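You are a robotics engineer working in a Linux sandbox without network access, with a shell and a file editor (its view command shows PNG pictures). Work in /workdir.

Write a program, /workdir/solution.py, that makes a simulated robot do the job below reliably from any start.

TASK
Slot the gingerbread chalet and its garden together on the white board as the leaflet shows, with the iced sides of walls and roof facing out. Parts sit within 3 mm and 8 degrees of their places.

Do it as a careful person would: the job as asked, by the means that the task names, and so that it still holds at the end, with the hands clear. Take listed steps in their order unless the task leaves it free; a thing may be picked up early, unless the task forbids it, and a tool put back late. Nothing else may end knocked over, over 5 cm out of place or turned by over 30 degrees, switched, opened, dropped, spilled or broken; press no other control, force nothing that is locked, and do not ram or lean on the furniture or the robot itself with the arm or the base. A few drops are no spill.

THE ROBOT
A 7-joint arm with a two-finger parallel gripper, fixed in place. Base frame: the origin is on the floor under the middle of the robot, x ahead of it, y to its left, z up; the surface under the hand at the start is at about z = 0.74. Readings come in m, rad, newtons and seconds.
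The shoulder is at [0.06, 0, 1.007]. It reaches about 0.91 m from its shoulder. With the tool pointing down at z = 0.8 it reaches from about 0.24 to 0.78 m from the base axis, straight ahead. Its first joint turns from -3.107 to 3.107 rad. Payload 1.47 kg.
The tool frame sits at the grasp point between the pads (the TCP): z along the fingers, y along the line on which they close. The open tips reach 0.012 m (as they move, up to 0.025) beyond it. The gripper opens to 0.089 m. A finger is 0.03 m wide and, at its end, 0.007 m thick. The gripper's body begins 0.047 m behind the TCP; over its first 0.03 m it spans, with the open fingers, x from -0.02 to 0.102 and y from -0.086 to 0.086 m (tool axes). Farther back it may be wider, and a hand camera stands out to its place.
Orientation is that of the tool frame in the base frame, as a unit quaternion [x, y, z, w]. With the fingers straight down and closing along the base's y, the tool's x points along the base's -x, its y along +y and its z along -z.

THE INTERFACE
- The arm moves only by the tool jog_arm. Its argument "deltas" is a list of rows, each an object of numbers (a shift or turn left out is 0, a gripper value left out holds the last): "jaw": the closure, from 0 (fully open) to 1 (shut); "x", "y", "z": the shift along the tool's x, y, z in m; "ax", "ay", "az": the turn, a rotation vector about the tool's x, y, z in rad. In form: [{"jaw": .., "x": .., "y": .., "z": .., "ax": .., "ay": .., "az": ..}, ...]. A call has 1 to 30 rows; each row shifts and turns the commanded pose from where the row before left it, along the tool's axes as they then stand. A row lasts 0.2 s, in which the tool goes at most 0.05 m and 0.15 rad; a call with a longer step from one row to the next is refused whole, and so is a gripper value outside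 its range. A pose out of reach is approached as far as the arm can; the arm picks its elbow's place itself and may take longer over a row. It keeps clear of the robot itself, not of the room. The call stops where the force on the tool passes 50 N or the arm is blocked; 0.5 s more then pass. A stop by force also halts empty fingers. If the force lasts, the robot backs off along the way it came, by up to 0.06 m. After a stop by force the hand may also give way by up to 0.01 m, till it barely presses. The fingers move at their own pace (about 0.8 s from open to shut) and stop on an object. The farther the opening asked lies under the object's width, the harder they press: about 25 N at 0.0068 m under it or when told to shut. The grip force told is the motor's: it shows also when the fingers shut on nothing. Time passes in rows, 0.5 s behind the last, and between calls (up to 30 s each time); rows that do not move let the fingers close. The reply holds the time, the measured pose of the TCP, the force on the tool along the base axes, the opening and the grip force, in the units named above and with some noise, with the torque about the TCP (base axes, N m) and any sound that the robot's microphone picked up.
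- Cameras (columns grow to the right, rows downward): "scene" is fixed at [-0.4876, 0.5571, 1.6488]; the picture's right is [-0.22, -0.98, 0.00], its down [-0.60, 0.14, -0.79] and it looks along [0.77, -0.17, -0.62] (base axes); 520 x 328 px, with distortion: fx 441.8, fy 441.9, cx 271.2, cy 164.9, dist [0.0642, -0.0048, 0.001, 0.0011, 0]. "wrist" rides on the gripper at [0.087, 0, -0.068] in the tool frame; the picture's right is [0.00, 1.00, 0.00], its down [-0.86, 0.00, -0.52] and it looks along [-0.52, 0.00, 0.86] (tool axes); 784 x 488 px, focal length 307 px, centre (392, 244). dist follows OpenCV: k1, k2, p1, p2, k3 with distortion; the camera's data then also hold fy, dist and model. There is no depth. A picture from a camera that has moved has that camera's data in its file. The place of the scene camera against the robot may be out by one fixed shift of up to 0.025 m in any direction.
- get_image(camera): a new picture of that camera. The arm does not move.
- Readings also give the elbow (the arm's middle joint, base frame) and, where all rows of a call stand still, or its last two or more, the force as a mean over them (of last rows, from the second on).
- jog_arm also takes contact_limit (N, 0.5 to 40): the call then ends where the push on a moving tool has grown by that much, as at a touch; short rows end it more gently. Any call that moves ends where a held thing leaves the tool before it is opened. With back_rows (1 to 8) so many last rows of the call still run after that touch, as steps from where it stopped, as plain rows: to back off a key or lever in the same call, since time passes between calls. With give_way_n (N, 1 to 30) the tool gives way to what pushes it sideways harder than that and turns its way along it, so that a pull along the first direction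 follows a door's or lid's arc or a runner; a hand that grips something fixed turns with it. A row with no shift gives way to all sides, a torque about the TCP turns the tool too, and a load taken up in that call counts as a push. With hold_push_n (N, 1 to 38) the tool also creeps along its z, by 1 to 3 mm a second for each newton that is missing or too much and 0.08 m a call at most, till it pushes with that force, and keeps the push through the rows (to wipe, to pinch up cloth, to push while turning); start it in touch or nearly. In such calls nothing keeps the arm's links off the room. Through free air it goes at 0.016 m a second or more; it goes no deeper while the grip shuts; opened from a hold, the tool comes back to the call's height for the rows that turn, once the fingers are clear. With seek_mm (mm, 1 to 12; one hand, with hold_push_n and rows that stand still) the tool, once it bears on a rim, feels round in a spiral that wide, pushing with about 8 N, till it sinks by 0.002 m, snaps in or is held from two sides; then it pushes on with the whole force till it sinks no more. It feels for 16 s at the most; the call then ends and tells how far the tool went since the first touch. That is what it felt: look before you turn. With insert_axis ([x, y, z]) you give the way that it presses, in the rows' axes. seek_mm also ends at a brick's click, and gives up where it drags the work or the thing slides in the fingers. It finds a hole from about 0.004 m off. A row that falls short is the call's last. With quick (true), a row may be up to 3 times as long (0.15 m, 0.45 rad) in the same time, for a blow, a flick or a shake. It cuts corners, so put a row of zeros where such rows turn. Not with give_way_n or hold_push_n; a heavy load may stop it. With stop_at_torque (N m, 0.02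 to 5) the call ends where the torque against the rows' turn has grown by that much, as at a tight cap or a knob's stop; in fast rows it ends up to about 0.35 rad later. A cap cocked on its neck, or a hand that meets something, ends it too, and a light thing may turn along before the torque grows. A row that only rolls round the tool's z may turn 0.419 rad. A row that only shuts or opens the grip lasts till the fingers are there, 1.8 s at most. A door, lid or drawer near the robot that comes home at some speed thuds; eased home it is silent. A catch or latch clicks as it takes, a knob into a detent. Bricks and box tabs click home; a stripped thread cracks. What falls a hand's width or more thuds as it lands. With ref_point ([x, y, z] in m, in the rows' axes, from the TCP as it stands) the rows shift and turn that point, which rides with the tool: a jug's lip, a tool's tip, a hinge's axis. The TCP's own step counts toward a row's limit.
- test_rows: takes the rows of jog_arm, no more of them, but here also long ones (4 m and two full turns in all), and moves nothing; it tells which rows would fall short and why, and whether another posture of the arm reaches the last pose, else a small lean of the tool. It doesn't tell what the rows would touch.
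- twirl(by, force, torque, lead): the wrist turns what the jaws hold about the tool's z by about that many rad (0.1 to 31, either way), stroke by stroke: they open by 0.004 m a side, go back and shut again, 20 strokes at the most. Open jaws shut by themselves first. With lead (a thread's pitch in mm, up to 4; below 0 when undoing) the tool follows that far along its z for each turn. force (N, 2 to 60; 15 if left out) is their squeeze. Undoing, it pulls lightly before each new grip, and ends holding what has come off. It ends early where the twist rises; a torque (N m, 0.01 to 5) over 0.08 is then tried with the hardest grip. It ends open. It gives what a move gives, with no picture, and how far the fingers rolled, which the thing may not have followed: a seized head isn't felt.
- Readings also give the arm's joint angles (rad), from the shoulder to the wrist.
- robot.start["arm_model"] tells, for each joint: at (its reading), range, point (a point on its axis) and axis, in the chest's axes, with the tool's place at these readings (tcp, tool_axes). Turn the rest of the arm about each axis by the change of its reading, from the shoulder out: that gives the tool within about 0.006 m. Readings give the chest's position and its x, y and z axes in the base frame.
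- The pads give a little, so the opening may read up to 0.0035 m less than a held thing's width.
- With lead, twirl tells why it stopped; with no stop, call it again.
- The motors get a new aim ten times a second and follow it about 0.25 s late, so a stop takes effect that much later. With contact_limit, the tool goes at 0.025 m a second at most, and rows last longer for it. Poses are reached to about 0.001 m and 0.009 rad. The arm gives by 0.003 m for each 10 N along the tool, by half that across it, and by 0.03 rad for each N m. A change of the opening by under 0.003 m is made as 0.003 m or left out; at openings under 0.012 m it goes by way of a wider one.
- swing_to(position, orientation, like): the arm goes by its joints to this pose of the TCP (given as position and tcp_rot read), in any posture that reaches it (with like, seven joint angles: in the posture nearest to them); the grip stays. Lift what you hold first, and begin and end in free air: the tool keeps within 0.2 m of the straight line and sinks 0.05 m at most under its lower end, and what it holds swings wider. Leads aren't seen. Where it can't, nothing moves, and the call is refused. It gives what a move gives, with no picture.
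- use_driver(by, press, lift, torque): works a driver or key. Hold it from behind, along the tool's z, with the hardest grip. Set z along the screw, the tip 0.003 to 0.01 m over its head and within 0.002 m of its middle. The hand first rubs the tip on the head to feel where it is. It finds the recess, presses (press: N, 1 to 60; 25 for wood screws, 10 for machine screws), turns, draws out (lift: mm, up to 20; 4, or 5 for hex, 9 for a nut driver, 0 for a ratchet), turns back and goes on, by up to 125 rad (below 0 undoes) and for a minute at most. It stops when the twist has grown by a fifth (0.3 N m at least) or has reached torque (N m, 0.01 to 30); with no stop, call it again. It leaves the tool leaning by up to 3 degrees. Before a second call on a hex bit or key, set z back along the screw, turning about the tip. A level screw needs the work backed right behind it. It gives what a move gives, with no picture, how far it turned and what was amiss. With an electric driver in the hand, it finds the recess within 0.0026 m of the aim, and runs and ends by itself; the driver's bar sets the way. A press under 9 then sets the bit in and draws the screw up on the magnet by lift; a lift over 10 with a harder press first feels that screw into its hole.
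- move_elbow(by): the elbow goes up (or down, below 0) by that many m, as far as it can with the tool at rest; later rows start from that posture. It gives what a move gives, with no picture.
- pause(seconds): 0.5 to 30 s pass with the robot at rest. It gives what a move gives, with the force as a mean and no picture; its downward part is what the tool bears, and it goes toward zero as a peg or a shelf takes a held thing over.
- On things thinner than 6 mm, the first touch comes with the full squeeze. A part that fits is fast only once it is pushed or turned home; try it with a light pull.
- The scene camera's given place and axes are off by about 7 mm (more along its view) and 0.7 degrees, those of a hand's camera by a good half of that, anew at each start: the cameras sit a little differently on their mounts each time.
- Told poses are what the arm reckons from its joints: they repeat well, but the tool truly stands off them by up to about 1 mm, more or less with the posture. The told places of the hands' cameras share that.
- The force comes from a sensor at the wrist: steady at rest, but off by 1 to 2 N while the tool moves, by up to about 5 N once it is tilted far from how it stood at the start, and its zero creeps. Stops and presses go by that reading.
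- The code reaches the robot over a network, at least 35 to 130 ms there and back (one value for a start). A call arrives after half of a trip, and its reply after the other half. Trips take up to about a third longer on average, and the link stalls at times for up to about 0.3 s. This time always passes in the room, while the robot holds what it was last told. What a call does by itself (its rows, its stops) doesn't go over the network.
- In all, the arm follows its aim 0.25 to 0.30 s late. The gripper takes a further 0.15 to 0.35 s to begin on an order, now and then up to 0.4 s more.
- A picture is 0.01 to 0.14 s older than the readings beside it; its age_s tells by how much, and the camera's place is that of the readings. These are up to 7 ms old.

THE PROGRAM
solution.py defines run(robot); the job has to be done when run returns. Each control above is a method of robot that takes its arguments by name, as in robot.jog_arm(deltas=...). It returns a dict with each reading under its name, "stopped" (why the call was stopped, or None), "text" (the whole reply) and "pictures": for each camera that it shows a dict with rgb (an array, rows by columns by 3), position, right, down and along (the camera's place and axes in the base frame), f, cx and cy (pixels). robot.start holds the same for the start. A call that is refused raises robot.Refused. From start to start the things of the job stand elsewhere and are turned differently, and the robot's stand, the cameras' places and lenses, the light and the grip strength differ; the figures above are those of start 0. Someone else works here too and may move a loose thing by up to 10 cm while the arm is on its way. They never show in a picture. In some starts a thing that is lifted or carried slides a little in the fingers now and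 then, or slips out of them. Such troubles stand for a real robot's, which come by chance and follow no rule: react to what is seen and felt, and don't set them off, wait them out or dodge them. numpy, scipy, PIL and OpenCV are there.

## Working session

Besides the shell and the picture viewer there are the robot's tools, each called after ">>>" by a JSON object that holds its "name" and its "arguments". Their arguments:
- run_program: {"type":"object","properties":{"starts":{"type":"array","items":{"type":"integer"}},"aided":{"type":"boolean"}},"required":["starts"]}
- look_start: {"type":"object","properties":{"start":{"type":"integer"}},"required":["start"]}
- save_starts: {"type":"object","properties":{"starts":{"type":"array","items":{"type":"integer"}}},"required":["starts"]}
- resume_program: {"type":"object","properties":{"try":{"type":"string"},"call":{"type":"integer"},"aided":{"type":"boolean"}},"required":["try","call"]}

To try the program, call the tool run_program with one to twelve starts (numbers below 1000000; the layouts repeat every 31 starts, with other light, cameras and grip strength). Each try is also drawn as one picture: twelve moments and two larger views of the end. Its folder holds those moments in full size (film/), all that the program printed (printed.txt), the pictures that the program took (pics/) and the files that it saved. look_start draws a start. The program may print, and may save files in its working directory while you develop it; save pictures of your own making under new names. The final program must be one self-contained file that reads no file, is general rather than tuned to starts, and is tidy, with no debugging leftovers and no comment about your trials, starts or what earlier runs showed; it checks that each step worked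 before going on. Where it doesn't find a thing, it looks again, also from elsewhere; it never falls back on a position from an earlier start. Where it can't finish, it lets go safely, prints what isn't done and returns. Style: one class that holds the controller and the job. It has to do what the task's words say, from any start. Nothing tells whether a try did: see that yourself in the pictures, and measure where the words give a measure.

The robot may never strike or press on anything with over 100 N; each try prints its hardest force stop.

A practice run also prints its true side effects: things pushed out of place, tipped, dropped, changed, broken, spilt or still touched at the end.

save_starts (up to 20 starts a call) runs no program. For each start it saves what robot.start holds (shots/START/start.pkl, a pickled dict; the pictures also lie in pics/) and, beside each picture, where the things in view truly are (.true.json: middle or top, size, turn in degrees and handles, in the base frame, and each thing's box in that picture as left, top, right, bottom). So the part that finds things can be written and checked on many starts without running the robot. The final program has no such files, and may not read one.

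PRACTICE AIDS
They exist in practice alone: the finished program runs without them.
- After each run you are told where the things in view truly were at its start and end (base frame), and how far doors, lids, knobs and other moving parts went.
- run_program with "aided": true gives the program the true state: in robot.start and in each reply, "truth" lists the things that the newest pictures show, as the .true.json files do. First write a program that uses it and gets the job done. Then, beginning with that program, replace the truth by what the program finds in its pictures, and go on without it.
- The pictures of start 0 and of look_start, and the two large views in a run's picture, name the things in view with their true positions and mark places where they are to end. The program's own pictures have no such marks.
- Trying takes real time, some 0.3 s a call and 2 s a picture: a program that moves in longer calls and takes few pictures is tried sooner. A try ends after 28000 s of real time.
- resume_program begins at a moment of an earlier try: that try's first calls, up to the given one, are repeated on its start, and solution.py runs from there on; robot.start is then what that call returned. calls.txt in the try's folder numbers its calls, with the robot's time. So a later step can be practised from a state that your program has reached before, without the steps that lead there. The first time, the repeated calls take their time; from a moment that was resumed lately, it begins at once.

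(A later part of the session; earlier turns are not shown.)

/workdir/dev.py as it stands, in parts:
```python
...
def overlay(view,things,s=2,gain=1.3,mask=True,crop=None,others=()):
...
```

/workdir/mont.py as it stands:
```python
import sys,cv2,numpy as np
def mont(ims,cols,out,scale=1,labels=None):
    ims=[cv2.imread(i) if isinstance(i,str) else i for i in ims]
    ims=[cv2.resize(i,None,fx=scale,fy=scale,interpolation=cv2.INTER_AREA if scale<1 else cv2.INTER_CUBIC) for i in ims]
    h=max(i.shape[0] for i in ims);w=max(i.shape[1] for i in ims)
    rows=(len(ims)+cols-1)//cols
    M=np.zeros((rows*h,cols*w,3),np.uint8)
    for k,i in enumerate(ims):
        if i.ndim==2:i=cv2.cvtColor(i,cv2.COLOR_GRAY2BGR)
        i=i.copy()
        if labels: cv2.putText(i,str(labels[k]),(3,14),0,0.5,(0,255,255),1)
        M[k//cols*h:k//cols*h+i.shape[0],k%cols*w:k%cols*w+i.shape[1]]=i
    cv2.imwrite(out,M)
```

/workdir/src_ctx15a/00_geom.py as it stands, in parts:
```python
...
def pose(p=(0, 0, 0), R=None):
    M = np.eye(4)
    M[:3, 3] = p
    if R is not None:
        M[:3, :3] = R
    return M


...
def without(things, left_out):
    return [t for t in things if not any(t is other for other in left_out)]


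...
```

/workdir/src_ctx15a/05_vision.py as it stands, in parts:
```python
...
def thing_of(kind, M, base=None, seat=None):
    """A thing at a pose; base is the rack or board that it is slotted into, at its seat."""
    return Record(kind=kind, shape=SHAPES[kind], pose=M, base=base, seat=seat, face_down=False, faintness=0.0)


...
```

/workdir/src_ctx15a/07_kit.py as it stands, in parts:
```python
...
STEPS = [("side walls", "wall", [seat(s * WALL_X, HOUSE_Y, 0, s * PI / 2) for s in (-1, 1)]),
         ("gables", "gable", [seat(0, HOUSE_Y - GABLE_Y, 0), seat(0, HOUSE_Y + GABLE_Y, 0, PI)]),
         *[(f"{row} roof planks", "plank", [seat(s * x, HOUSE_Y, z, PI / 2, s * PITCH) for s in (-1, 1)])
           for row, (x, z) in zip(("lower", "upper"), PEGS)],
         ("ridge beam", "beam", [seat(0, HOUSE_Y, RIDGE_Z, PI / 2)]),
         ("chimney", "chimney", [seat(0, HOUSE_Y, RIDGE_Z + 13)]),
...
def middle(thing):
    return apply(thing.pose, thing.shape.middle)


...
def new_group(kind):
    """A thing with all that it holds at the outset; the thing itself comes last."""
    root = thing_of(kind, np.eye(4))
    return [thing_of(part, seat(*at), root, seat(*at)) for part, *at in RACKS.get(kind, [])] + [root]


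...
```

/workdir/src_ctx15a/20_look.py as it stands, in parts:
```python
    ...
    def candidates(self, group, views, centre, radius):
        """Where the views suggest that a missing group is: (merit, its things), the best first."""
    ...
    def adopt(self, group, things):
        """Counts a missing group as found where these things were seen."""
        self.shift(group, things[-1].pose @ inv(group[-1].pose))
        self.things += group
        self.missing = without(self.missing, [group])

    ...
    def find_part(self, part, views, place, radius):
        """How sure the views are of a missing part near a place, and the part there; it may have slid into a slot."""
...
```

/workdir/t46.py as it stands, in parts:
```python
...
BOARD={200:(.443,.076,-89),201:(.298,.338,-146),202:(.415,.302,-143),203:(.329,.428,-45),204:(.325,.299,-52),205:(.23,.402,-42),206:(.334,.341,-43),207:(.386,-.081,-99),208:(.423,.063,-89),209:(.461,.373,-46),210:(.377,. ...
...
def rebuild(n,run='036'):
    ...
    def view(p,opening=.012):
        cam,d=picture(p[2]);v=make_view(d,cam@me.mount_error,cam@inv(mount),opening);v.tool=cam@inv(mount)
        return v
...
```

```bash
cd /workdir && cat src/20_look.py; cat src/08_fallen.py
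```

```text
    # ------------------------------------------------------------------ seeing

    @staticmethod
    def told_camera(picture):
        u, _, v = np.linalg.svd(np.c_[picture["right"], picture["down"], picture["along"]])
        return pose(picture["position"], u @ v)

    def look(self):
        reply = self.robot.get_image(camera="wrist")
        self.truth = reply.get('truth')  #DEV
        picture = reply["pictures"]["wrist"]
        self.note_tool(self.told_camera(picture) @ inv(self.mount))
        view = make_view(picture, self.tool @ self.mount @ self.mount_error, self.tool, self.opening)
        if self.white is None:
            self.white = white_of(view)
        self.shots = getattr(self, 'shots', 0) + 1  #DEV
        __import__('pickle').dump(dict(rgb=view.rgb, f=view.f, cx=view.centre[0], cy=view.centre[1], camera=view.camera, tool=self.tool, opening=self.opening, white=self.white, truth=self.truth, things=[(t.kind, t.pose, t is self.held, t.base and t.base.kind) for t in self.things]), open(f'view{self.shots:03d}.pkl', 'wb'))  #DEV
        self.log('view', self.shots)  #DEV
        return read_colours(view, self.white)

    def look_at(self, point, distance, turn, tilt):
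        """A view of the point from that far; tilt 0 keeps the tool upright, more tilt looks further outward."""
        while True:
            R = downward(azimuth(point) + turn) @ rot(0, tilt, 0)
            goal = within_reach(pose(point - distance * R @ self.mount[:3, 2] - R @ self.mount[:3, 3], R))
            if tilt < 0.15 or cramp(goal) < 0.3:
                break
            tilt -= 0.1
        self.mind_posture()
        self.travel(goal, roughly=True)
        return self.look()

    def close_views(self, point):
        """Views of a place from all four sides, as far as the arm gets there."""
        return [self.look_at(point, 0.27, turn, tilt)
                for turn, tilt in ((PI / 2, 0.05), (PI, 0.0), (PI, 1.0), (1.5 * PI, 0.05))]

    def group(self, thing):
        """The thing with all that is slotted together with it; the rack or board comes last."""
        root = thing.base or thing
        return [t for t in self.things if t.base is root] + [root]

    def lost_house(self):
        """The board and what is built on it, as long as they are missing."""
        return next((group for group in self.missing if group[-1] is self.board), [])

    def wanted(self):
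        """The missing groups; no part is looked for while the house is missing."""
        return [self.lost_house()] if self.lost_house() else list(self.missing)

    def shift(self, things, change):
        for thing in things:
            thing.pose = change @ thing.pose

    def board_sightings(self):
        """Rough places of the board, from the fixed camera and then from a sweep of the wrist camera."""
        for az in (None, -1.0, -0.3, 0.4, 1.1, 1.8):
            if az is None:
                picture = self.robot.get_image(camera="scene")["pictures"]["scene"]
                view = make_view(picture, self.told_camera(picture))
            else:
                view = self.look_at(polar(az, 0.45, self.table), 0.45, PI, 0.45)
            for score, frame in detect([resting("board")], [read_colours(view, white_of(view))],
                                       polar(0, 0, self.table), 0.75, [], 4, 0.01)[:2]:
                if score > LEAST_MERIT["board"]:
                    yield np.r_[frame[:2, 3], self.table]

    def find_board(self):
        """Looks at the board from above and tells its front from its back by the slots."""
        layout = [resting("board")]
        for place in self.board_sightings():
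            for distance, turn in ((0.30, PI), (0.36, PI / 2)):
                self.white = None
                view = self.look_at(place, distance, turn, 0.2)
                for score, frame in detect(layout, [view], place, 0.15, [], 3, 0.01)[:1]:
                    ways = [frame @ layout[0].pose @ pose(R=rot(0, 0, yaw)) for yaw in (0, PI)]
                    self.log('board', score, [round(slot_darkness(M, view), 2) for M in ways])  #DEV
                    if score > LEAST_MERIT["board"]:
                        self.board = thing_of("board", max(ways, key=lambda M: slot_darkness(M, view)))
                        self.things = [self.board]
                        return view
        raise Trouble("the board is not in sight")

    def calibrate(self, views):
        """Finds how the camera really sits on the hand from the views that show the board."""
        sightings = []
        for view in views:
            fit = fit_edges([self.board], self.board.pose, [view], [0.012] * 3 + [0.02] * 3,
                            [0.02, 0.014, 0.007, 0.003, MM])
            fit = fit_edges(moved([self.board], fit.change), fit.frame, [view], [0.02] * 3 + [0.05] * 3, [MM, MM])
            fit.seen = inv(view.camera) @ fit.frame
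            if fit.count > 120 and fit.support > 0.6:
                sightings.append((view.camera, fit))
        if len(sightings) < 4:
            raise Trouble("too few views show the board")
        error, board, misfit = hand_eye(sightings, self.board.pose)
        self.log('calibrated', untwist(error) * 1000, misfit)  #DEV
        if np.median(misfit) > 2.5:
            raise Trouble("the views of the board disagree")
        self.mount_error = self.mount_error @ error
        for view in views:
            view.camera = view.camera @ error
        self.board.pose = board
        self.table = board[2, 3] - 16.5 * MM

    def survey(self):
        """Calibrates the camera and finds all the parts."""
        views = [self.find_board()]
        centre = self.board.pose[:3, 3]
        az = azimuth(centre)
        for point, distance, turn, tilt in ((centre, 0.24, 1.5 * PI, 0.0),
                                            (polar(az - 0.4, 0.52, self.table), 0.38, 1.5 * PI, 0.45),
                                            (polar(az - 0.75, 0.50, self.table), 0.38, PI, 0.55),
                                            (centre, 0.24, PI / 2, 0.45),
                                            (polar(az + 0.35, 0.52, self.table), 0.38, PI / 2, 0.45),
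                                            (polar(az + 0.65, 0.48, self.table), 0.38, PI, 0.55),
                                            (polar(az - 0.1, 0.60, self.table), 0.38, PI, 0.7)):
            views.append(self.look_at(point, distance, turn, tilt))
        self.calibrate(views)
        self.missing = [new_group(kind) for kind in KIT]
        self.search(views, centre, 0.65, first=True)
        self.sweep()
        self.read_icing(self.things, views)
        self.surveyed = True
        for t in self.things: self.log(t.kind, middle(t), self.versus(t))  #DEV

    def candidates(self, group, views, centre, radius):
        """Where the views suggest that a missing group is: (merit, its things), the best first."""
        kind, found = group[-1].kind, []
        rise = 3 * MM if kind in SMALL else 0.0
        keep = 4 if len(group) > 1 else 14 if radius > 0.2 else 6
        for layout in layouts(group):
            for score, frame in detect(layout, views, np.r_[centre[:2], self.table + rise], radius, self.things,
                                       keep, 1.5 * MM + 1.5 * rise):
                things = moved(layout, frame)
                if not any(t.kind == kind and norm(middle(t) - middle(things[-1])) < 0.028 for t in self.things):
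                    found.append((score / LEAST_MERIT[kind], things))
        return sorted(found, key=lambda entry: -entry[0])

    def adopt(self, group, things):
        """Counts a missing group as found where these things were seen."""
        self.shift(group, things[-1].pose @ inv(group[-1].pose))
        self.things += group
        self.missing = without(self.missing, [group])

    def free_slots(self, kind):
        """The racks, each with its slots in which a part of this kind could be stood."""
        for rack in (t for t in self.things if t.kind == ("fir_rack" if kind in FIRS else "wall_rack")):
            slots = PARKING if kind in SMALL else [seat(*at) for part, *at in RACKS[rack.kind] if part == kind]
            yield rack, [s for s in slots if all(norm(t.seat[:3, 3] - s[:3, 3]) > 0.03 for t in self.group(rack)[:-1])]

    def find_part(self, part, views, place, radius):
        """How sure the views are of a missing part near a place, and the part there; it may have slid into a slot."""
        bases = [*self.free_slots(part.kind), (self.board, self.open_seats(part.kind))] if self.surveyed else []
        slots = [(base, s @ pose([along * MM, 0, 0])) for base, seats in bases for s in seats
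                 for along in (range(-20, 21, 4) if part.kind in SMALL and base is not self.board else [0])
                 if norm(level(apply(base.pose, s[:3, 3]) - place)) < radius + 0.03]
        score, things = detect_loose(part.kind, views, place, radius, self.things, [base.pose @ s for base, s in slots])
        part.base, part.seat = None, None
        if score > 1:
            part.face_down = part.kind == "plank" and not icing_on(things[0], 1, views, self.things)[1]
            self.log('  face down', part.face_down, getattr(icing_on, 'last', 0))  #DEV
            for base, s in slots:
                off = inv(base.pose @ s) @ things[0].pose
                if base is not self.board and norm(off[:3, 3]) < 3 * MM and off[2, 2] > 0.99:
                    part.base, part.seat = base, s @ off
                elif norm(off[:3, 3]) < 2.2 * MM and off[2, 2] > 0.997 and not part.face_down:
                    part.base, part.seat = base, s
        return score, things

    def confirm(self, group, place, radius):
        """Looks closely about a place, and again at what shows there off the middle; True if the group is found."""
        root = group[-1]
        for last in (False, True):
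            place = np.r_[place[:2], self.table]
            points = cloud(self.things + self.lost_house())
            top = points[norm(level(points - place)) < 0.05, 2].max(initial=self.table)
            views = self.close_views(place + UP * max(0.02, top - self.table - 0.04))
            if root.kind in HANDLING:
                score, things = self.find_part(root, views, place, radius)
            else:
                score, things = (self.candidates(group, views, place, radius) + [(0.0, None)])[0]
            self.log('  confirm', root.kind, score, things and middle(things[-1]), things and things[-1].pose[2, :3], things and self.versus(things[-1]), root.base and root.base.kind)  #DEV
            centred = last or score < 0.4 or norm(level(middle(things[-1]) - place)) < 0.04
            if score > 1 and (centred or root.kind not in SMALL):
                self.adopt(group, things)
                self.read_icing([root], views)
                return True
            if centred:
                return False
            place, radius = middle(things[-1]), 0.04

    def search(self, views, centre, radius, first=False):
        """Searches the views for the missing things; all but clear first sightings of big things get a closer look."""
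        for group in self.wanted():
            kind, tried = group[-1].kind, []
            for score, things in self.candidates(group, views, centre, radius):
                place = middle(things[-1])
                if score < 0.35 or len(tried) >= (3 if first else 1):
                    break
                if any(norm(place - other) < 0.04 for other in tried):
                    continue
                self.log('search', kind, score, place)  #DEV
                tried.append(place)
                if first and score > 1.25 and kind not in SMALL:
                    self.adopt(group, things)
                    break
                if self.confirm(group, place, 0.06):
                    break

    def sweep(self):
        """Looks over the whole table, piece by piece, and then all round the house, as long as something is missing."""
        az = azimuth(self.board.pose[:3, 3])
        for offset, (radius, tilt) in itertools.product((-0.4, 0.1, -0.9, 0.6, 1.1, -1.4), ((0.7, 0.9), (0.36, 0.3))):
            if self.missing:
                point = polar(np.clip(az + offset, -1.7, 1.7), radius, self.table)
                self.search([self.look_at(point, 0.33, PI + side, tilt) for side in (-0.4, 0.4)], point, 0.3)
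        for x, y in ((0, -0.07), (0.1, 0.025), (0, 0.12), (-0.1, 0.025)):
            for group in self.wanted():
                self.confirm(group, apply(self.board.pose, [x, y, 0]), 0.12)

    def read_icing(self, parts, views):
        """Turns each wall and gable in the rack, as it is known, so that its iced face is on its -y side."""
        unread = [t for t in parts if t.kind in ICED and t.base is not self.board]
        for aside in (None, 0.09, -0.09):
            if aside is not None and unread:
                rack = (unread[0].base or unread[0]).pose
                turn = (np.arctan2(rack[1, 1], rack[0, 1]) - azimuth(rack[:3, 3]) - PI / 2) % PI + PI / 2
                views = [self.look_at(apply(rack, [aside, 0, 0.02]), 0.3, turn, -0.15)]
            for part in list(unread):
                side = iced_side(part, views, without(self.things, [part]))
                self.log('icing', part.kind, side, [(icing_on(part, s, views, without(self.things, [part]))[0], round(float(getattr(icing_on, 'last', 0)), 1)) for s in (-1, 1)])  #DEV
                if side:
                    part.pose = part.pose @ pose(R=rot(0, 0, PI * (side > 0)))
                    unread = without(unread, [part])

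    def track(self, thing, views):
        """Refines where a thing is, with its group; False if the views don't show it near there.

        In the hand's shadow colours fade, and edges alone have to do.  The house has play in its slots,
        so where it does not fit as one with the board, the board alone decides."""
        group = self.group(thing)
        root = group[-1]
        kind, frame = root.kind, pose(middle(root), rot(0, 0, np.arctan2(root.pose[1, 0], root.pose[0, 0])))
        rise = 0.2 * MM if kind in SMALL else 0.7 * MM
        attempts = [(group, 5 * MM, 0.08), ([root], 5 * MM, 0.15)] if root is self.board else []
        for fitted, reach, margin in attempts + [(group, 5 * MM, 0.0), (group, 14 * MM, 0.1)]:
            others = without(self.things, fitted)
            fit = fit_edges(fitted, frame, views, [reach / 2, reach / 2, rise, 0.003, 0.003, 6 * reach],
                            [reach, reach / 2, 2 * MM, MM], others)
            fit.support, fit.crosswise = fit.support + root.faintness, fit.crosswise + root.faintness
            if kind not in HANDLING:
                there = fit.count > 60 and fit.support > 0.58 + margin
            else:
                shown = [discounting(view, others) for view in views]
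                coloured = merit(moved(group, fit.change), shown, others, fit) > 0.4 * LEAST_MERIT[kind]
                there = fit.support > (0.6 if coloured else 0.73) + margin
            self.log('track', kind, untwist(inv(frame) @ fit.frame) * 1000, fit.count, fit.crosswise, fit.support, there and ends_agree(kind, fit))  #DEV
            if there and ends_agree(kind, fit):
                self.shift(group, fit.change)
                return True
        return False

    def relocate(self, thing):
        """Counts a thing that is no longer where it was as missing and looks for it."""
        group = self.group(thing)
        self.things = without(self.things, group)
        group = next((lost for lost in self.missing if lost[-1] is group[-1]), group)
        self.missing = without(self.missing, [group]) + [group]
        if not self.confirm(group, middle(group[-1]), 0.15):
            self.sweep()
        if self.lost_house():
            raise Lost("board")

    def reconsider(self, thing):
        """Looks for a thing that did not show; if it was there all along, less is asked of its edges from then on."""
        root = thing.base or thing
        place = middle(root)
        self.relocate(thing)
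        if not self.missing and norm(middle(root) - place) < 3 * MM:
            root.faintness = min(root.faintness + 0.07, 0.2)

    def measure_grip(self, view, first, touched):
        """Refines how the held part sits in the fingers: it may have slid down, or turned where it touched something.

        A flat part shows only edge on, where a turn looks like a slide; no turn is looked for then."""
        part, others = self.held, without(self.things, [self.held])
        hanging = rot(0, np.arctan2(-self.tool[2, 0], -self.tool[2, 2]), 0)
        frame = self.tool @ pose(UP * (tip_length(self.opening) - 0.008), hanging)
        roll = 0.04 if part.kind == "toadstool" else 0.006
        pitch = 0.04 if part.kind in SMALL and touched else 0.004 if part.kind in FIRS else 0.015
        turns = (0, -0.1, 0.1) if touched and part.kind not in ICED + FIRS else (0,)

        def fit(z, turn, spread):
            start = frame @ twist([0, 0, z, 0, turn, 0])
            model = thing_of(part.kind, start @ inv(frame) @ self.tool @ self.grip)
            found = fit_edges([model], start, [view], spread, [2 * MM, MM, MM], others)
            slide = np.abs(untwist(inv(frame) @ found.frame)) @ [20, 0, 10, 0, 0, 0]
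            found.pose, found.score, found.slide = found.change @ model.pose, found.support + found.crosswise, slide
            return found

        best = fit(0, 0, [0.6 * MM, 0.7 * MM, 0.4 * MM, roll, pitch, 0.008] if first
                   else [0.2 * MM, 0.3 * MM, MM, roll, pitch, 0.004])
        self.log('grip', untwist(inv(frame) @ best.frame) * 1000, best.count, best.support, best.crosswise, best.swell * 1000)  #DEV
        if best.score < 1.55:
            loosely = [0.6 * MM, 0.7 * MM, 3 * MM, roll, 0.05 if len(turns) > 1 else pitch, 0.008]
            slid = max((fit(z * MM, turn, loosely) for z in range(-8, 21, 4) for turn in turns),
                       key=lambda f: f.score - f.slide)
            self.log('  slid?', untwist(inv(frame) @ slid.frame) * 1000, slid.support, slid.crosswise, slid.swell * 1000, slid.score - slid.slide > best.score + 0.2)  #DEV
            if slid.score - slid.slide > best.score + 0.2:
                best = slid
        if not ends_agree(part.kind, best):
            raise Trouble(f"the {part.kind} is not held as it should be")
        part.pose, self.grip = best.pose, inv(self.tool) @ best.pose

    def measure_seat(self, view, kind, base, place):
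        """Where a seat of the board or rack is, going by the parts that carry a part of this kind."""
        if not self.track(base, [view]):
            raise Astray(base)
        frame = base.pose @ place
        carriers = [t for t in self.things if t.base is base and t.kind == HANDLING[kind].carrier
                    and norm(t.pose[:3, 3] - frame[:3, 3]) < 0.11]
        if not carriers:
            return frame
        fit = fit_edges(carriers, frame, [view], [0.5 * MM] * 3 + [0.004] * 3, [1.5 * MM, MM],
                        without(self.things, carriers))
        self.log('anchor', untwist(inv(frame) @ fit.frame) * 1000, fit.count, fit.support)  #DEV
        return fit.frame

    def sits(self, part, frame, views, support, allowance):
        """Whether the views show a part down in its seat at this frame, and not high or cocked on its pegs."""
        way, others = HANDLING[part.kind], without(self.things, [part])

        def fit_from(M):
            return fit_edges([thing_of(part.kind, M)], M, views, [MM, MM, 2 * MM, 0.03, 0.03, 0.015],
                             [3 * MM, 2 * MM, MM], others)

        fits = [fit_from(lifted(frame, height)) for height in np.arange(0, max(way.guided, way.short) + 5 * MM, 3 * MM)]
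        fit = max(fits, key=lambda f: f.support - 10 * abs((inv(frame) @ f.frame)[2, 3]))
        if part.kind == "plank":
            cocked = fit_from(frame @ twist([0, 0, 5 * MM, np.copysign(COCKED, frame[2, 1]), 0, 0]))
            self.log('  cocked?', fit.support + fit.crosswise, cocked.support + cocked.crosswise)  #DEV
            fit = max((fit, cocked), key=lambda f: f.support + f.crosswise)
        self.log('  misfit', part.kind, untwist(inv(frame) @ fit.frame) * 1000, fit.count, [round(float(f.support), 2) for f in fits], self.versus(thing_of(part.kind, frame)))  #DEV
        off = untwist(inv(frame) @ fit.frame)
        return (fit.support > support and ends_agree(part.kind, fit)
                and off[2] < allowance and norm(off[3:5]) < allowance / 0.045)


def relief(things, centre, cells):
    """The heights of the things' tops on a square grid about a point of the table."""
    points = cloud(things)
    index = np.round((points[:, :2] - centre[:2]) / CELL).astype(int) + cells
    near = ((index >= 0) & (index <= 2 * cells)).all(1)
    heights = np.full((2 * cells + 1, 2 * cells + 1), centre[2], np.float32)
    np.maximum.at(heights, tuple(index[near].T), points[near, 2])
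    return cv2.morphologyEx(heights, cv2.MORPH_CLOSE, np.ones((5, 5), np.uint8))


def settled(part, ground, centre, radius, most_lean):
    """Frames in which a part that is given about its middle comes to rest on the things of the ground."""
    places = grid_around(centre, round(radius / 2 / CELL) * 2 * CELL, 2 * CELL).swapaxes(0, 1)
    span, border = 2 * len(places) - 1, int(part.shape.radius / CELL) + 2
    windows = np.lib.stride_tricks.sliding_window_view(relief(ground, centre, span // 2 + border), (span, span))
    points = cloud([part])
    points = spread_out(points[points[:, 2] < -1.5 * MM], 90)
    if part.kind in LONG:
        yaws, leans = np.arange(48) * PI / 48, itertools.product(LEANS, LEANS[:7])
    elif abs(part.pose[2, 2]) < 0.9:
        on_edge = part.kind in FIRS and abs(part.pose[2, 1]) < 0.5
        yaws = np.arange(0, 2 * PI, 0.007 / part.shape.radius)
        leans = itertools.product(LEANS[:1 if on_edge else 5], repeat=2)
    else:
        yaws, leans = np.arange(0, 2 * PI / HANDLING[part.kind].spins, 0.007 / part.shape.radius), [(0, 0)]
    leans = sorted((lean for lean in leans if norm(lean) < most_lean), key=norm)
    frames = np.tile(np.eye(4), (len(yaws), *places.shape[:2], 1, 1))
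    frames[..., :3, 3] = places + UP
    for frame, yaw in zip(frames, yaws):
        for pitch, roll in leans:
            R = rot(0, 0, yaw) @ rot(0, pitch, 0) @ rot(roll, 0, 0)
            turned = (points @ R.T).astype(np.float32)
            i, j = np.round(turned[:, :2] / CELL).astype(int).T + border
            height = (windows[i, j, ::2, ::2] - turned[:, 2, None, None]).max(0)
            lower = height < frame[..., 2, 3] - 0.3 * MM
            frame[lower, :3, :3], frame[lower, 2, 3] = R, height[lower]
    return frames[:, norm(places - centre) < radius].reshape(-1, 4, 4)


def propped(part, others):
    """Whether something that is higher than the part's lowest point lies within its outline."""
    points = cloud(others)
    return outline_gap(part, points[points[:, 2] > cloud([part])[:, 2].min() + 2 * MM]) < 3 * MM


def fit_loose(part, frame, views, others):
    """Fits a part from a frame near its own; it counts as level unless it fits clearly better askew.

    Its shadow can make a flat plank look rolled, which it cannot be unless something props it up."""
    def refine(start, tilt, widths):
        return fit_edges(moved([part], start), start, views, [3 * MM] * 3 + [tilt, tilt, 0.1], widths, others)

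    askew = refine(refine(frame, 0.1, [5 * MM, 3 * MM, 1.5 * MM]).frame, 0.1, [3 * MM, 1.5 * MM])
    up, leaning = askew.frame[:3, 2], part.kind in LONG and propped(moved([part], askew.frame)[0], others)
    if up[2] < (0.999 if leaning else 0.992 if part.kind in FIRS else 0.9):
        return askew
    flat = refine(pose(askew.frame[:3, 3], rot(np.cross(up, UP)) @ askew.frame[:3, :3]), 0.004, [3 * MM, 1.5 * MM])
    return flat if flat.support > askew.support - 0.08 else askew


def own_colour(things, frames, views, hiding=None):
    """The share of the things' faces that show their colours: the only sign where the ground is as brown."""
    inner, outer = probes(things, 120, 0.0)
    return colour_scores((inner, outer[:0]), frames, views, hiding) + 0.5


def likely_frames(kind, views, shown, centre, radius, others):
    """Pairs of a part given about its middle and a frame in which the colours suggest that it has come to rest."""
    near = [t for t in others if norm(level(middle(t) - centre)) < radius + t.shape.radius + SHAPES[kind].radius]
    low = [t for t in near if cloud([t])[:, 2].max() < centre[2] + 0.035]
    grounds = [(low, 1.0), (near, 1.0), (near, 0.28)][:1 if len(low) == len(near) else 3 if kind in LONG else 2]
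    for turn, (ground, most_lean) in itertools.product(RESTS.get(kind, []), grounds):
        part = thing_of(kind, pose(-rot(turn) @ SHAPES[kind].middle, rot(turn)))
        frames = settled(part, ground, centre, radius, most_lean)
        if kind in SMALL and ground is near:
            score = (own_colour([part], frames, views) - 0.5) * (frames[:, 2, 3] > centre[2] + ROOF)
        else:
            score = colour_scores(probes([part], 70, 5 * MM), frames, shown)
        if kind == "plank":
            dots = np.swapaxes(frames[:, :3, :3] @ DOTS.T + frames[:, :3, 3:], 1, 2)
            red = np.hstack([pixels(view.looks, project(view, dots)[0], RED) for view in shown])
            score += 0.5 * red.clip(0).sum(1) / ((red >= 0).sum(1) + 1)
        for other in (t for t in others if t.kind == kind):
            score[norm(frames[:, :3, 3] - middle(other)) < 7 * MM] = 0
        for _ in range(12):
            frame = frames[score.argmax()]
            if score.max() < 0.05:
                break
            score[(norm(frames[:, :3, 3] - frame[:3, 3]) < 7 * MM) & (abs(frames[:, :3, 0] @ frame[:3, 0]) > 0.95)] = 0
            yield part, frame


def detect_loose(kind, views, centre, radius, others, slots):
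    """How sure the likeliest pose of a part is, and the part there; it may rest on other things or in a slot."""
    def judge(part, frame):
        fit = fit_loose(part, frame, views, others)
        things = moved([part], fit.frame)
        evidence = merit(things, shown, others, fit)
        if kind in SMALL and fit.frame[2, 3] > centre[2] + ROOF:
            evidence = max(evidence, own_colour(things, np.eye(4)[None], views, [things + others, others])[0] - 0.57)
        new = not any(same(things[0], t) for t in others)
        score = new * min(1.0, 2 * evidence / LEAST_MERIT[kind]) * fit.support / (0.68 if kind in FIRS else 0.72)
        return Record(score=score, things=things, part=part, frame=fit.frame)

    shown, upright = [discounting(view, others) for view in views], thing_of(kind, pose(-SHAPES[kind].middle))
    starts = [(upright, slot @ inv(upright.pose)) for slot in slots]
    tries = [judge(*start) for start in starts + list(likely_frames(kind, views, shown, centre, radius, others))]
    best = max(tries, key=lambda found: found.score, default=Record(score=0.0, things=None))
    if 0.5 < best.score < 1.15:
        turns = [(0.4, 0, 0), (-0.4, 0, 0), (0, 0.25, 0), (0, -0.25, 0)] + [(PI / 2, 0, 0)] * (kind in LONG)
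        tries = [best] + [judge(best.part, best.frame @ pose(R=rot(turn))) for turn in turns]
        best = max(tries, key=lambda found: found.score)
    return best.score, best.things
```

```bash
cd /workdir && cat runs/058_start400/printed.txt; cat dev.py | head -60; cat t38.py | head -30; cat pm.py
```

```text
the chimney is not where it was
the chimney is not where it was
the chimney is not where it was
the chimney is not where it was
the chimney is not where it was
the chimney is not where it was
the chimney is not where it was
the chimney is not where it was
not done: chimney
import pickle,sys,glob,time
exec(compile(''.join(open(_f).read() for _f in sorted(glob.glob('/workdir/src/*.py'))),'/workdir/solution.py','exec'))
from mont import mont
np.set_printoptions(precision=2,suppress=True,linewidth=170)
def overlay(view,things,s=2,gain=1.3,mask=True,crop=None,others=()):
    im=view.rgb[...,::-1].astype(float)*gain
    if mask: im[~view.seen]+=[40,0,0]
    im=cv2.resize(np.clip(im,0,255).astype(np.uint8),None,fx=s,fy=s,interpolation=cv2.INTER_CUBIC)
    if things:
        p,d,o=visible_edges(view,things,others);u=project(view,p)[0]
        for a,oo in zip(u,norm(o)>0): cv2.circle(im,tuple(np.round(((a+.5)*s-.5)*16).astype(int)),12,(255,255,0) if oo else (255,0,255),-1,cv2.LINE_AA,4)
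    if crop is not None:
        c=project(view,apply(things[0].pose,things[0].shape.middle))[0]*s
        im=cv2.getRectSubPix(im,crop,tuple(map(float,np.round(c))))
    return im
KIND={'gingerbread board':'board','gingerbread side wall':'wall','gingerbread gable':'gable','gingerbread roof plank':'plank','sugar ridge beam':'beam','red-dotted fir half':'red_fir','white-dotted fir half':'white_fir','gingerbread chimney':'chimney','marzipan toadstool':'toadstool'}
def T(kind,M): return Record(kind=kind,shape=SHAPES[kind],pose=M)
def true_things(truth):
    out=[]
    for t in truth:
        k=KIND.get(t['name'])
        if k is None: continue
        R=rot(0,0,np.radians(t['yaw']+(90 if k in('plank','beam') else 0)))
        th=T(k,pose(np.array(t['centre'])-R@SHAPES[k].middle,R));th.tilt=t['tilt'];th.centre=np.array(t['centre']);out.append(th)
    return out
def old(n,x=None):
    P=pickle.load(open('/workdir/runs/'+n+'.pkl','rb'))
    return P
def survey(n):
    d=pickle.load(open(glob.glob(f'/workdir/runs/*_start{n}/survey.pkl')[-1],'rb'))
    th=true_things(d['truth']);B=th[0]
    told=[ChaletBuilder.told_camera(P) for P in d['pics']]
    V=[make_view(P,c,P['tool'],P['opening']) for P,c in zip(d['pics'],told)]
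    S=[]
    for v in V:
        r=fit_edges([B],B.pose,[v],[.01]*3+[.02]*3,[.014,.007,.003,.001]);r=fit_edges(moved([B],r.change),r.frame,[v],[.02]*3+[.05]*3,[.001,.001]);r.seen=inv(v.camera)@r.frame
        if r.count>120 and r.support>.6:S.append((v.camera,r))
    X,M,res=hand_eye(S,B.pose)
    for v in V: v.camera=v.camera@X
    d['X']=X;d['res']=res;d['dB']=untwist(inv(B.pose)@M);B.pose=M
    return d,th,V
STARTS=[8,14,33,34,35,38,40,43,47,53]
def old(n):
    P=pickle.load(open('/workdir/runs/'+n+'.pkl','rb'));x=np.load('/workdir/x1.npy');B=T('board',np.load('/workdir/B1.npy'))
    v=make_view(P,ChaletBuilder.told_camera(P)@twist(x[:6]))
    r=fit_edges([B],v.camera,[v],[.0007]*3+[.002]*3,[.002,.001])
    if r.count>40: v.camera=inv(r.change)@v.camera
    return v
def back(v,uv,z):
    d=v.camera[:3,:3]@np.r_[(np.array(uv)-v.centre)/v.f,1];return v.camera[:3,3]+d*(z-v.camera[2,3])/d[2]
def lying(v,foot,top,z0,z1=None):
    a,b=back(v,foot,z0),back(v,top,z1 or z0);z=unit(b-a);x=unit(np.cross(UP,z));return pose(a,np.c_[x,np.cross(z,x),z])
def refit(t,V,spread=[.003]*3+[.05]*3,widths=[.003,.002,.001,.001],others=()):
    r=fit_edges([t],t.pose,V,spread,widths,others);t.pose=r.frame;return r
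def with_racks(th):
    w=[t for t in th if t.kind=='wall'][0];f=[t for t in th if t.kind=='red_fir'][0]
    return th+[T('wall_rack',w.pose@pose([0,.0675,0])),T('fir_rack',f.pose@pose([.145,0,0]))]
def load(run,k):
    d=pickle.load(open(glob.glob(f'/workdir/runs/{run}/view{k:03d}.pkl')[0],'rb'))
    v=read_colours(make_view(d,d['camera'],d['tool'],d['opening']),d['white'])
from dev import *
import json
from pm import pics
def told(f):
    d=json.load(open(f[:-4]+'.json'));return ChaletBuilder.told_camera(d),d
s0=pickle.load(open('/workdir/shots/0/start.pkl','rb'))
mount=inv(pose(s0['position'],Rotation.from_quat(s0['tcp_rot']).as_matrix()))@ChaletBuilder.told_camera(s0['pictures']['wrist'])
if __name__=='__main__':
  for c,t,f in pics('036_start206'):
    if 1080<t<1135:
        M=told(f)[0]@inv(mount)
        print(c,t,M[:3,3].round(3),'z',M[:3,2].round(2),'chimney top in tool',(apply(inv(M),[0.351,0.360,0.880])*1000).round())
  P=[p for p in pics('036_start206') if p[0] in(934,937,950,952)]
  ims=[cv2.imread(p[2]) for p in P]
  mont([ims[0][150:370,280:500],ims[1][260:480,100:320],ims[2][230:450,390:610],ims[3][268:488,564:784]],4,'/workdir/v/a.png',1.8)
import glob,os,sys,re,cv2,numpy as np
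from mont import mont
def pics(run):
    fs=sorted(glob.glob(f'/workdir/runs/{run}/pics/*.png'),key=lambda f:int(os.path.basename(f).split('_')[0]))
    cs=[l.split() for l in open(f'/workdir/runs/{run}/calls.txt') if 'get_image' in l]
    fs=fs[-len(cs):]
    return [(int(c[0]),float(c[1]),f) for c,f in zip(cs,fs)]
if __name__=='__main__':
    run,t0,t1=sys.argv[1],float(sys.argv[2]),float(sys.argv[3]);s=float(sys.argv[4]) if len(sys.argv)>4 else .4
    every=int(sys.argv[5]) if len(sys.argv)>5 else 1
    P=[p for p in pics(run) if t0<=p[1]<=t1][::every]
    ims=[np.clip(cv2.imread(p[2])*1.4,0,255).astype(np.uint8) for p in P]
    mont(ims,max(1,int(1600/(784*s))),'/workdir/v/a.png',s,[f'{p[0]}@{p[1]}' for p in P]);print(len(P))
```

View /workdir/runs/058_start400/film.png

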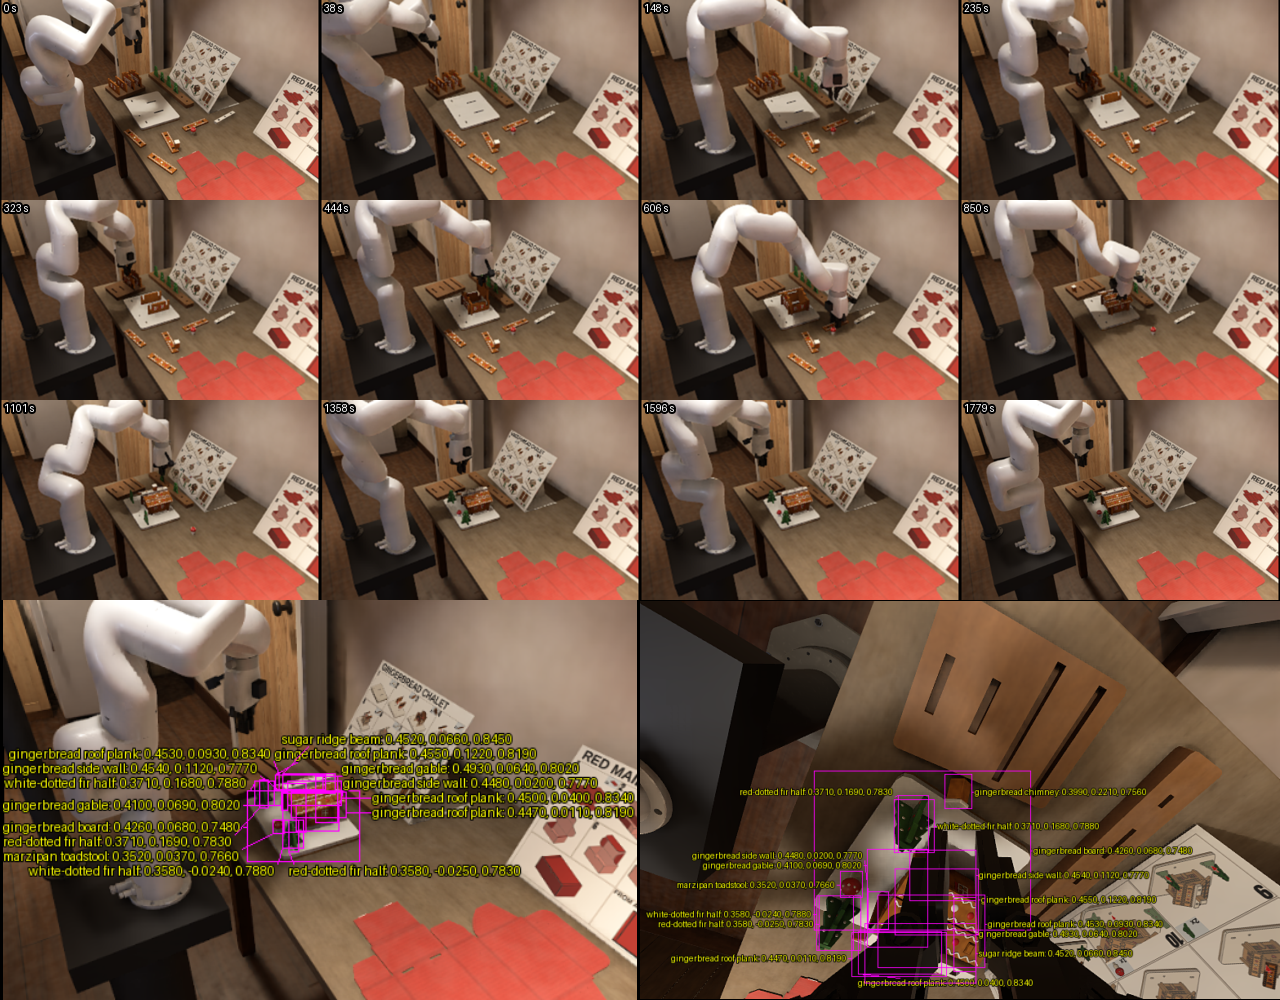

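```bash
cd /workdir && cat > t88.py <<'EOF'
from t46 import *
BOARD[400]=(.426,.068,-94)
me=rebuild(400,'058')
print([ (p[0],p[1]) for p in me.P[-40:]])
V=[me.view(p) for p in me.P[:8]]
me.surveyed=False;me.vacant=[];me.blocked=[];me.missing=[];me.held=None
for kind in ('wall_rack','fir_rack'):
    g=new_group(kind);me.missing=[g]
    sc,th=me.candidates(g,V,me.board.pose[:3,3],.65)[0];print(kind,sc,middle(th[-1]))
    me.adopt(g,th);me.things=without(me.things,g[:-1])
for k in range(4):
    g=new_group('plank');me.missing=[g]
    sc,th=me.candidates(g,V,me.board.pose[:3,3],.65)[0];print('plank',sc,middle(th[-1]));me.adopt(g,th)
pl=[t for t in me.things if t.kind=='plank'];me.vacant=[t.pose for t in pl];me.things=without(me.things,pl)
me.surveyed=True
for name,kind,seats in STEPS:
    if kind!='chimney':
        for s in seats: me.things.append(thing_of(kind,me.board.pose@s,me.board,s))
c=thing_of('chimney',np.eye(4))
V=[me.view(p) for p in me.P[-4:]]
t=time.time();sc,th=me.find_part(c,V,np.array([.399,.221,me.table]),.15);print(sc,middle(th[0]),th[0].pose,time.time()-t)
c.pose=th[0].pose;me.things.append(c)
mont([overlay(v,[c],3,crop=(500,400),others=without(me.things,[c])) for v in V],2,'/workdir/v/a.png',1)
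pickle.dump({k:v for k,v in vars(me).items() if k not in('log','versus','view','P')},open('c400.pkl','wb'))
EOF
time python3 t88.py; sed -n 1,140p src/10_motion.py
```

```text
[(1106, 1399.6), (1108, 1403.6), (1110, 1406.0), (1112, 1410.8), (1114, 1435.6), (1116, 1439.7), (1118, 1441.9), (1120, 1446.5), (1122, 1461.3), (1124, 1464.7), (1126, 1469.5), (1128, 1472.5), (1130, 1477.0), (1132, 1481.0), (1134, 1483.4), (1136, 1488.3), (1141, 1507.6), (1143, 1511.4), (1145, 1513.8), (1147, 1518.7), (1152, 1554.2), (1154, 1558.1), (1156, 1560.6), (1158, 1565.5), (1163, 1603.5), (1165, 1607.5), (1167, 1610.0), (1169, 1614.8), (1174, 1647.1), (1176, 1651.0), (1178, 1653.4), (1180, 1658.3), (1185, 1694.0), (1187, 1698.0), (1189, 1700.4), (1191, 1705.2), (1196, 1741.0), (1198, 1744.9), (1200, 1747.3), (1202, 1752.1)]
wall_rack 2.4872160237215857 [0.39 0.31 0.75]
fir_rack 2.5702945036507026 [0.61 0.19 0.75]
plank 2.4788991334543478 [ 0.27 -0.08  0.74]
plank 2.2344352809158172 [ 0.55 -0.14  0.74]
plank 1.9754017668721848 [ 0.3  -0.27  0.74]
plank 1.8481851690940354 [ 0.39 -0.18  0.74]
1.2765859919325266 [0.4  0.22 0.76] [[ 0.72  0.65  0.23  0.4 ]
 [-0.34  0.63 -0.7   0.23]
 [-0.6   0.43  0.68  0.75]
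 [ 0.    0.    0.    1.  ]] 29.559950590133667


SHOULDER = np.array([0.06, 0.0, 1.007])
TABLE_GUESS = 0.74
STRAIGHT = 0.645
ROOM = 4.5 * MM
SLANT = 0.06
SCATTER = 0.4 * MM


def azimuth(p):
    return np.arctan2(p[1] - SHOULDER[1], p[0] - SHOULDER[0])


def radius_of(p):
    return norm(level(p - SHOULDER))


def polar(az, radius, z):
    return np.array([SHOULDER[0] + radius * np.cos(az), SHOULDER[1] + radius * np.sin(az), z])


def lean_and_heading(R):
    """Splits tool axes into a lean (rotation vector) and the heading of the upright tool."""
    axis = np.array([R[1, 2], -R[0, 2], 0.0])
    lean = unit(axis) * np.arctan2(norm(axis), -R[2, 2])
    x = rot(-lean) @ R[:3, 0]
    return lean, np.arctan2(-x[1], -x[0])


def winding(M):
    """The heading counted from the outward direction; the last joint is centred at pi."""
    return (lean_and_heading(M)[1] - azimuth(M[:3, 3])) % (2 * PI)


def stretch(M):
    """Distance from the shoulder to the wrist at this tool pose; the arm is straight at 0.65."""
    flange = M[:3, 3] - 0.247 * M[:3, 2] - SHOULDER
    along = flange @ M[:3, 2]
    return np.hypot(along, norm(flange - along * M[:3, 2]) - 0.076)


def within_reach(M):
    """The pose, drawn toward the robot as far as the arm needs."""
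    while stretch(M) > STRAIGHT - 5 * MM and radius_of(M[:3, 3]) > 0.3:
        M = shifted(M, -2 * MM * unit(level(M[:3, 3] - SHOULDER)))
    return M


def cramp(M):
    """Above zero where the wrist comes too near the robot's body, or so near to straight that it may turn over."""
    flange = M[:3, 3] - 0.247 * M[:3, 2] - SHOULDER
    tilt = np.arctan2(M[:3, 2] @ unit(level(flange)), -M[2, 2])
    out, up = norm(level(flange)) - 0.076 * np.cos(tilt), flange[2] - 0.076 * np.sin(tilt)
    span = np.hypot(out, up)
    bend = 1.35 + np.arctan2(up, out) - np.arccos(np.clip((span + 0.0347 / span) / 0.7024, -1, 1)) - tilt
    nearest = min(radius_of(p) for p in apply(M, [(0, 0, -0.25), (0.1, 0, -0.07)]))
    return max((0.22 - nearest) / 0.05, (0.3 - bend) / 0.15)


def strain(M):
    """How awkward a tool pose is for the arm; infinite if it is out of reach."""
    if stretch(M) > STRAIGHT:
        return np.inf
    return sum(max(0.0, x) ** 2 for x in ((stretch(M) - 0.61) / 0.025, (abs(winding(M) - PI) - 2.0) / 0.55, cramp(M)))


def trespass(M, area):
    """A cost for a hand that sticks out of the area that is known to be clear."""
    corners = apply(M, list(itertools.product((-0.04, 0.11), (-0.06, 0.06), (-0.06,))))
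    return (max(0.0, *(beyond(area, corner) - 0.04 for corner in corners)) / 0.05) ** 2


def repetition(M, blocked):
    """A cost for a grip that is much like one on the way to which the hand met something."""
    return sum(5 * (M[:3, 1] @ other[:3, 1]) ** 8 for other in blocked if norm(M[:3, 3] - other[:3, 3]) < 0.025)


def cheapest(plans):
    return min(filter(None, plans), key=lambda plan: plan.cost, default=None)


class Trouble(Exception):
    """A step did not work out."""


class Lost(Trouble):
    """A thing does not show anywhere."""

    def __init__(self, kind):
        super().__init__(f"no {kind} is in sight")


class Astray(Trouble):
    """A thing is not where it was."""

    def __init__(self, thing):
        super().__init__(f"the {thing.kind} is not where it was")
        self.thing = thing


class ChaletBuilder:
    def __init__(self, robot):
        self.robot, self.arm = robot, robot.start["arm_model"]
        self.things, self.board, self.missing, self.vacant, self.blocked = [], None, [], [], []
        self.held = self.held_width = self.grip = self.origin = None
        self.note(robot.start)
        self.aim, self.doubt = self.tool.copy(), SCATTER ** 2
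        self.mount = inv(self.tool) @ self.told_camera(robot.start["pictures"]["wrist"])
        self.mount_error = np.eye(4)
        self.table = TABLE_GUESS
        self.white, self.surveyed = None, False

    # ------------------------------------------------------------------ moving

    def note(self, reply):
        self.reply = reply
        self.note_tool(pose(reply["position"], Rotation.from_quat(reply["tcp_rot"]).as_matrix()))
        self.opening, self.squeeze = reply["opening"], reply["finger_force"]
        self.force = np.array(reply.get("mean force", reply["ft_force"]))
        self.joints = np.array(reply["joint angles"])

    def note_tool(self, M):
        self.tool = M
        if self.held is not None:
            self.held.pose = M @ self.grip

    def rows(self, path, step, turn):
        """Rows that lead from the commanded pose through the poses of the path, and where each ends."""
        rows, ends, at = [], [], self.aim
        for goal in path:
            shift, spin = goal[:3, 3] - at[:3, 3], rotvec(inv(at) @ goal)
            count = max(1, int(np.ceil(max(norm(shift) / step, norm(spin) / turn) - 1e-6)))
            for _ in range(count):
                rows.append(dict(zip(("x", "y", "z", "ax", "ay", "az"),
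                                     map(float, np.r_[shift @ at[:3, :3], spin] / count))))
                at = pose(at[:3, 3] + shift / count, at[:3, :3] @ rot(spin / count))
                ends.append(at)
        return rows, ends

real	1m1.400s
user	1m27.432s
sys	0m0.403s
```

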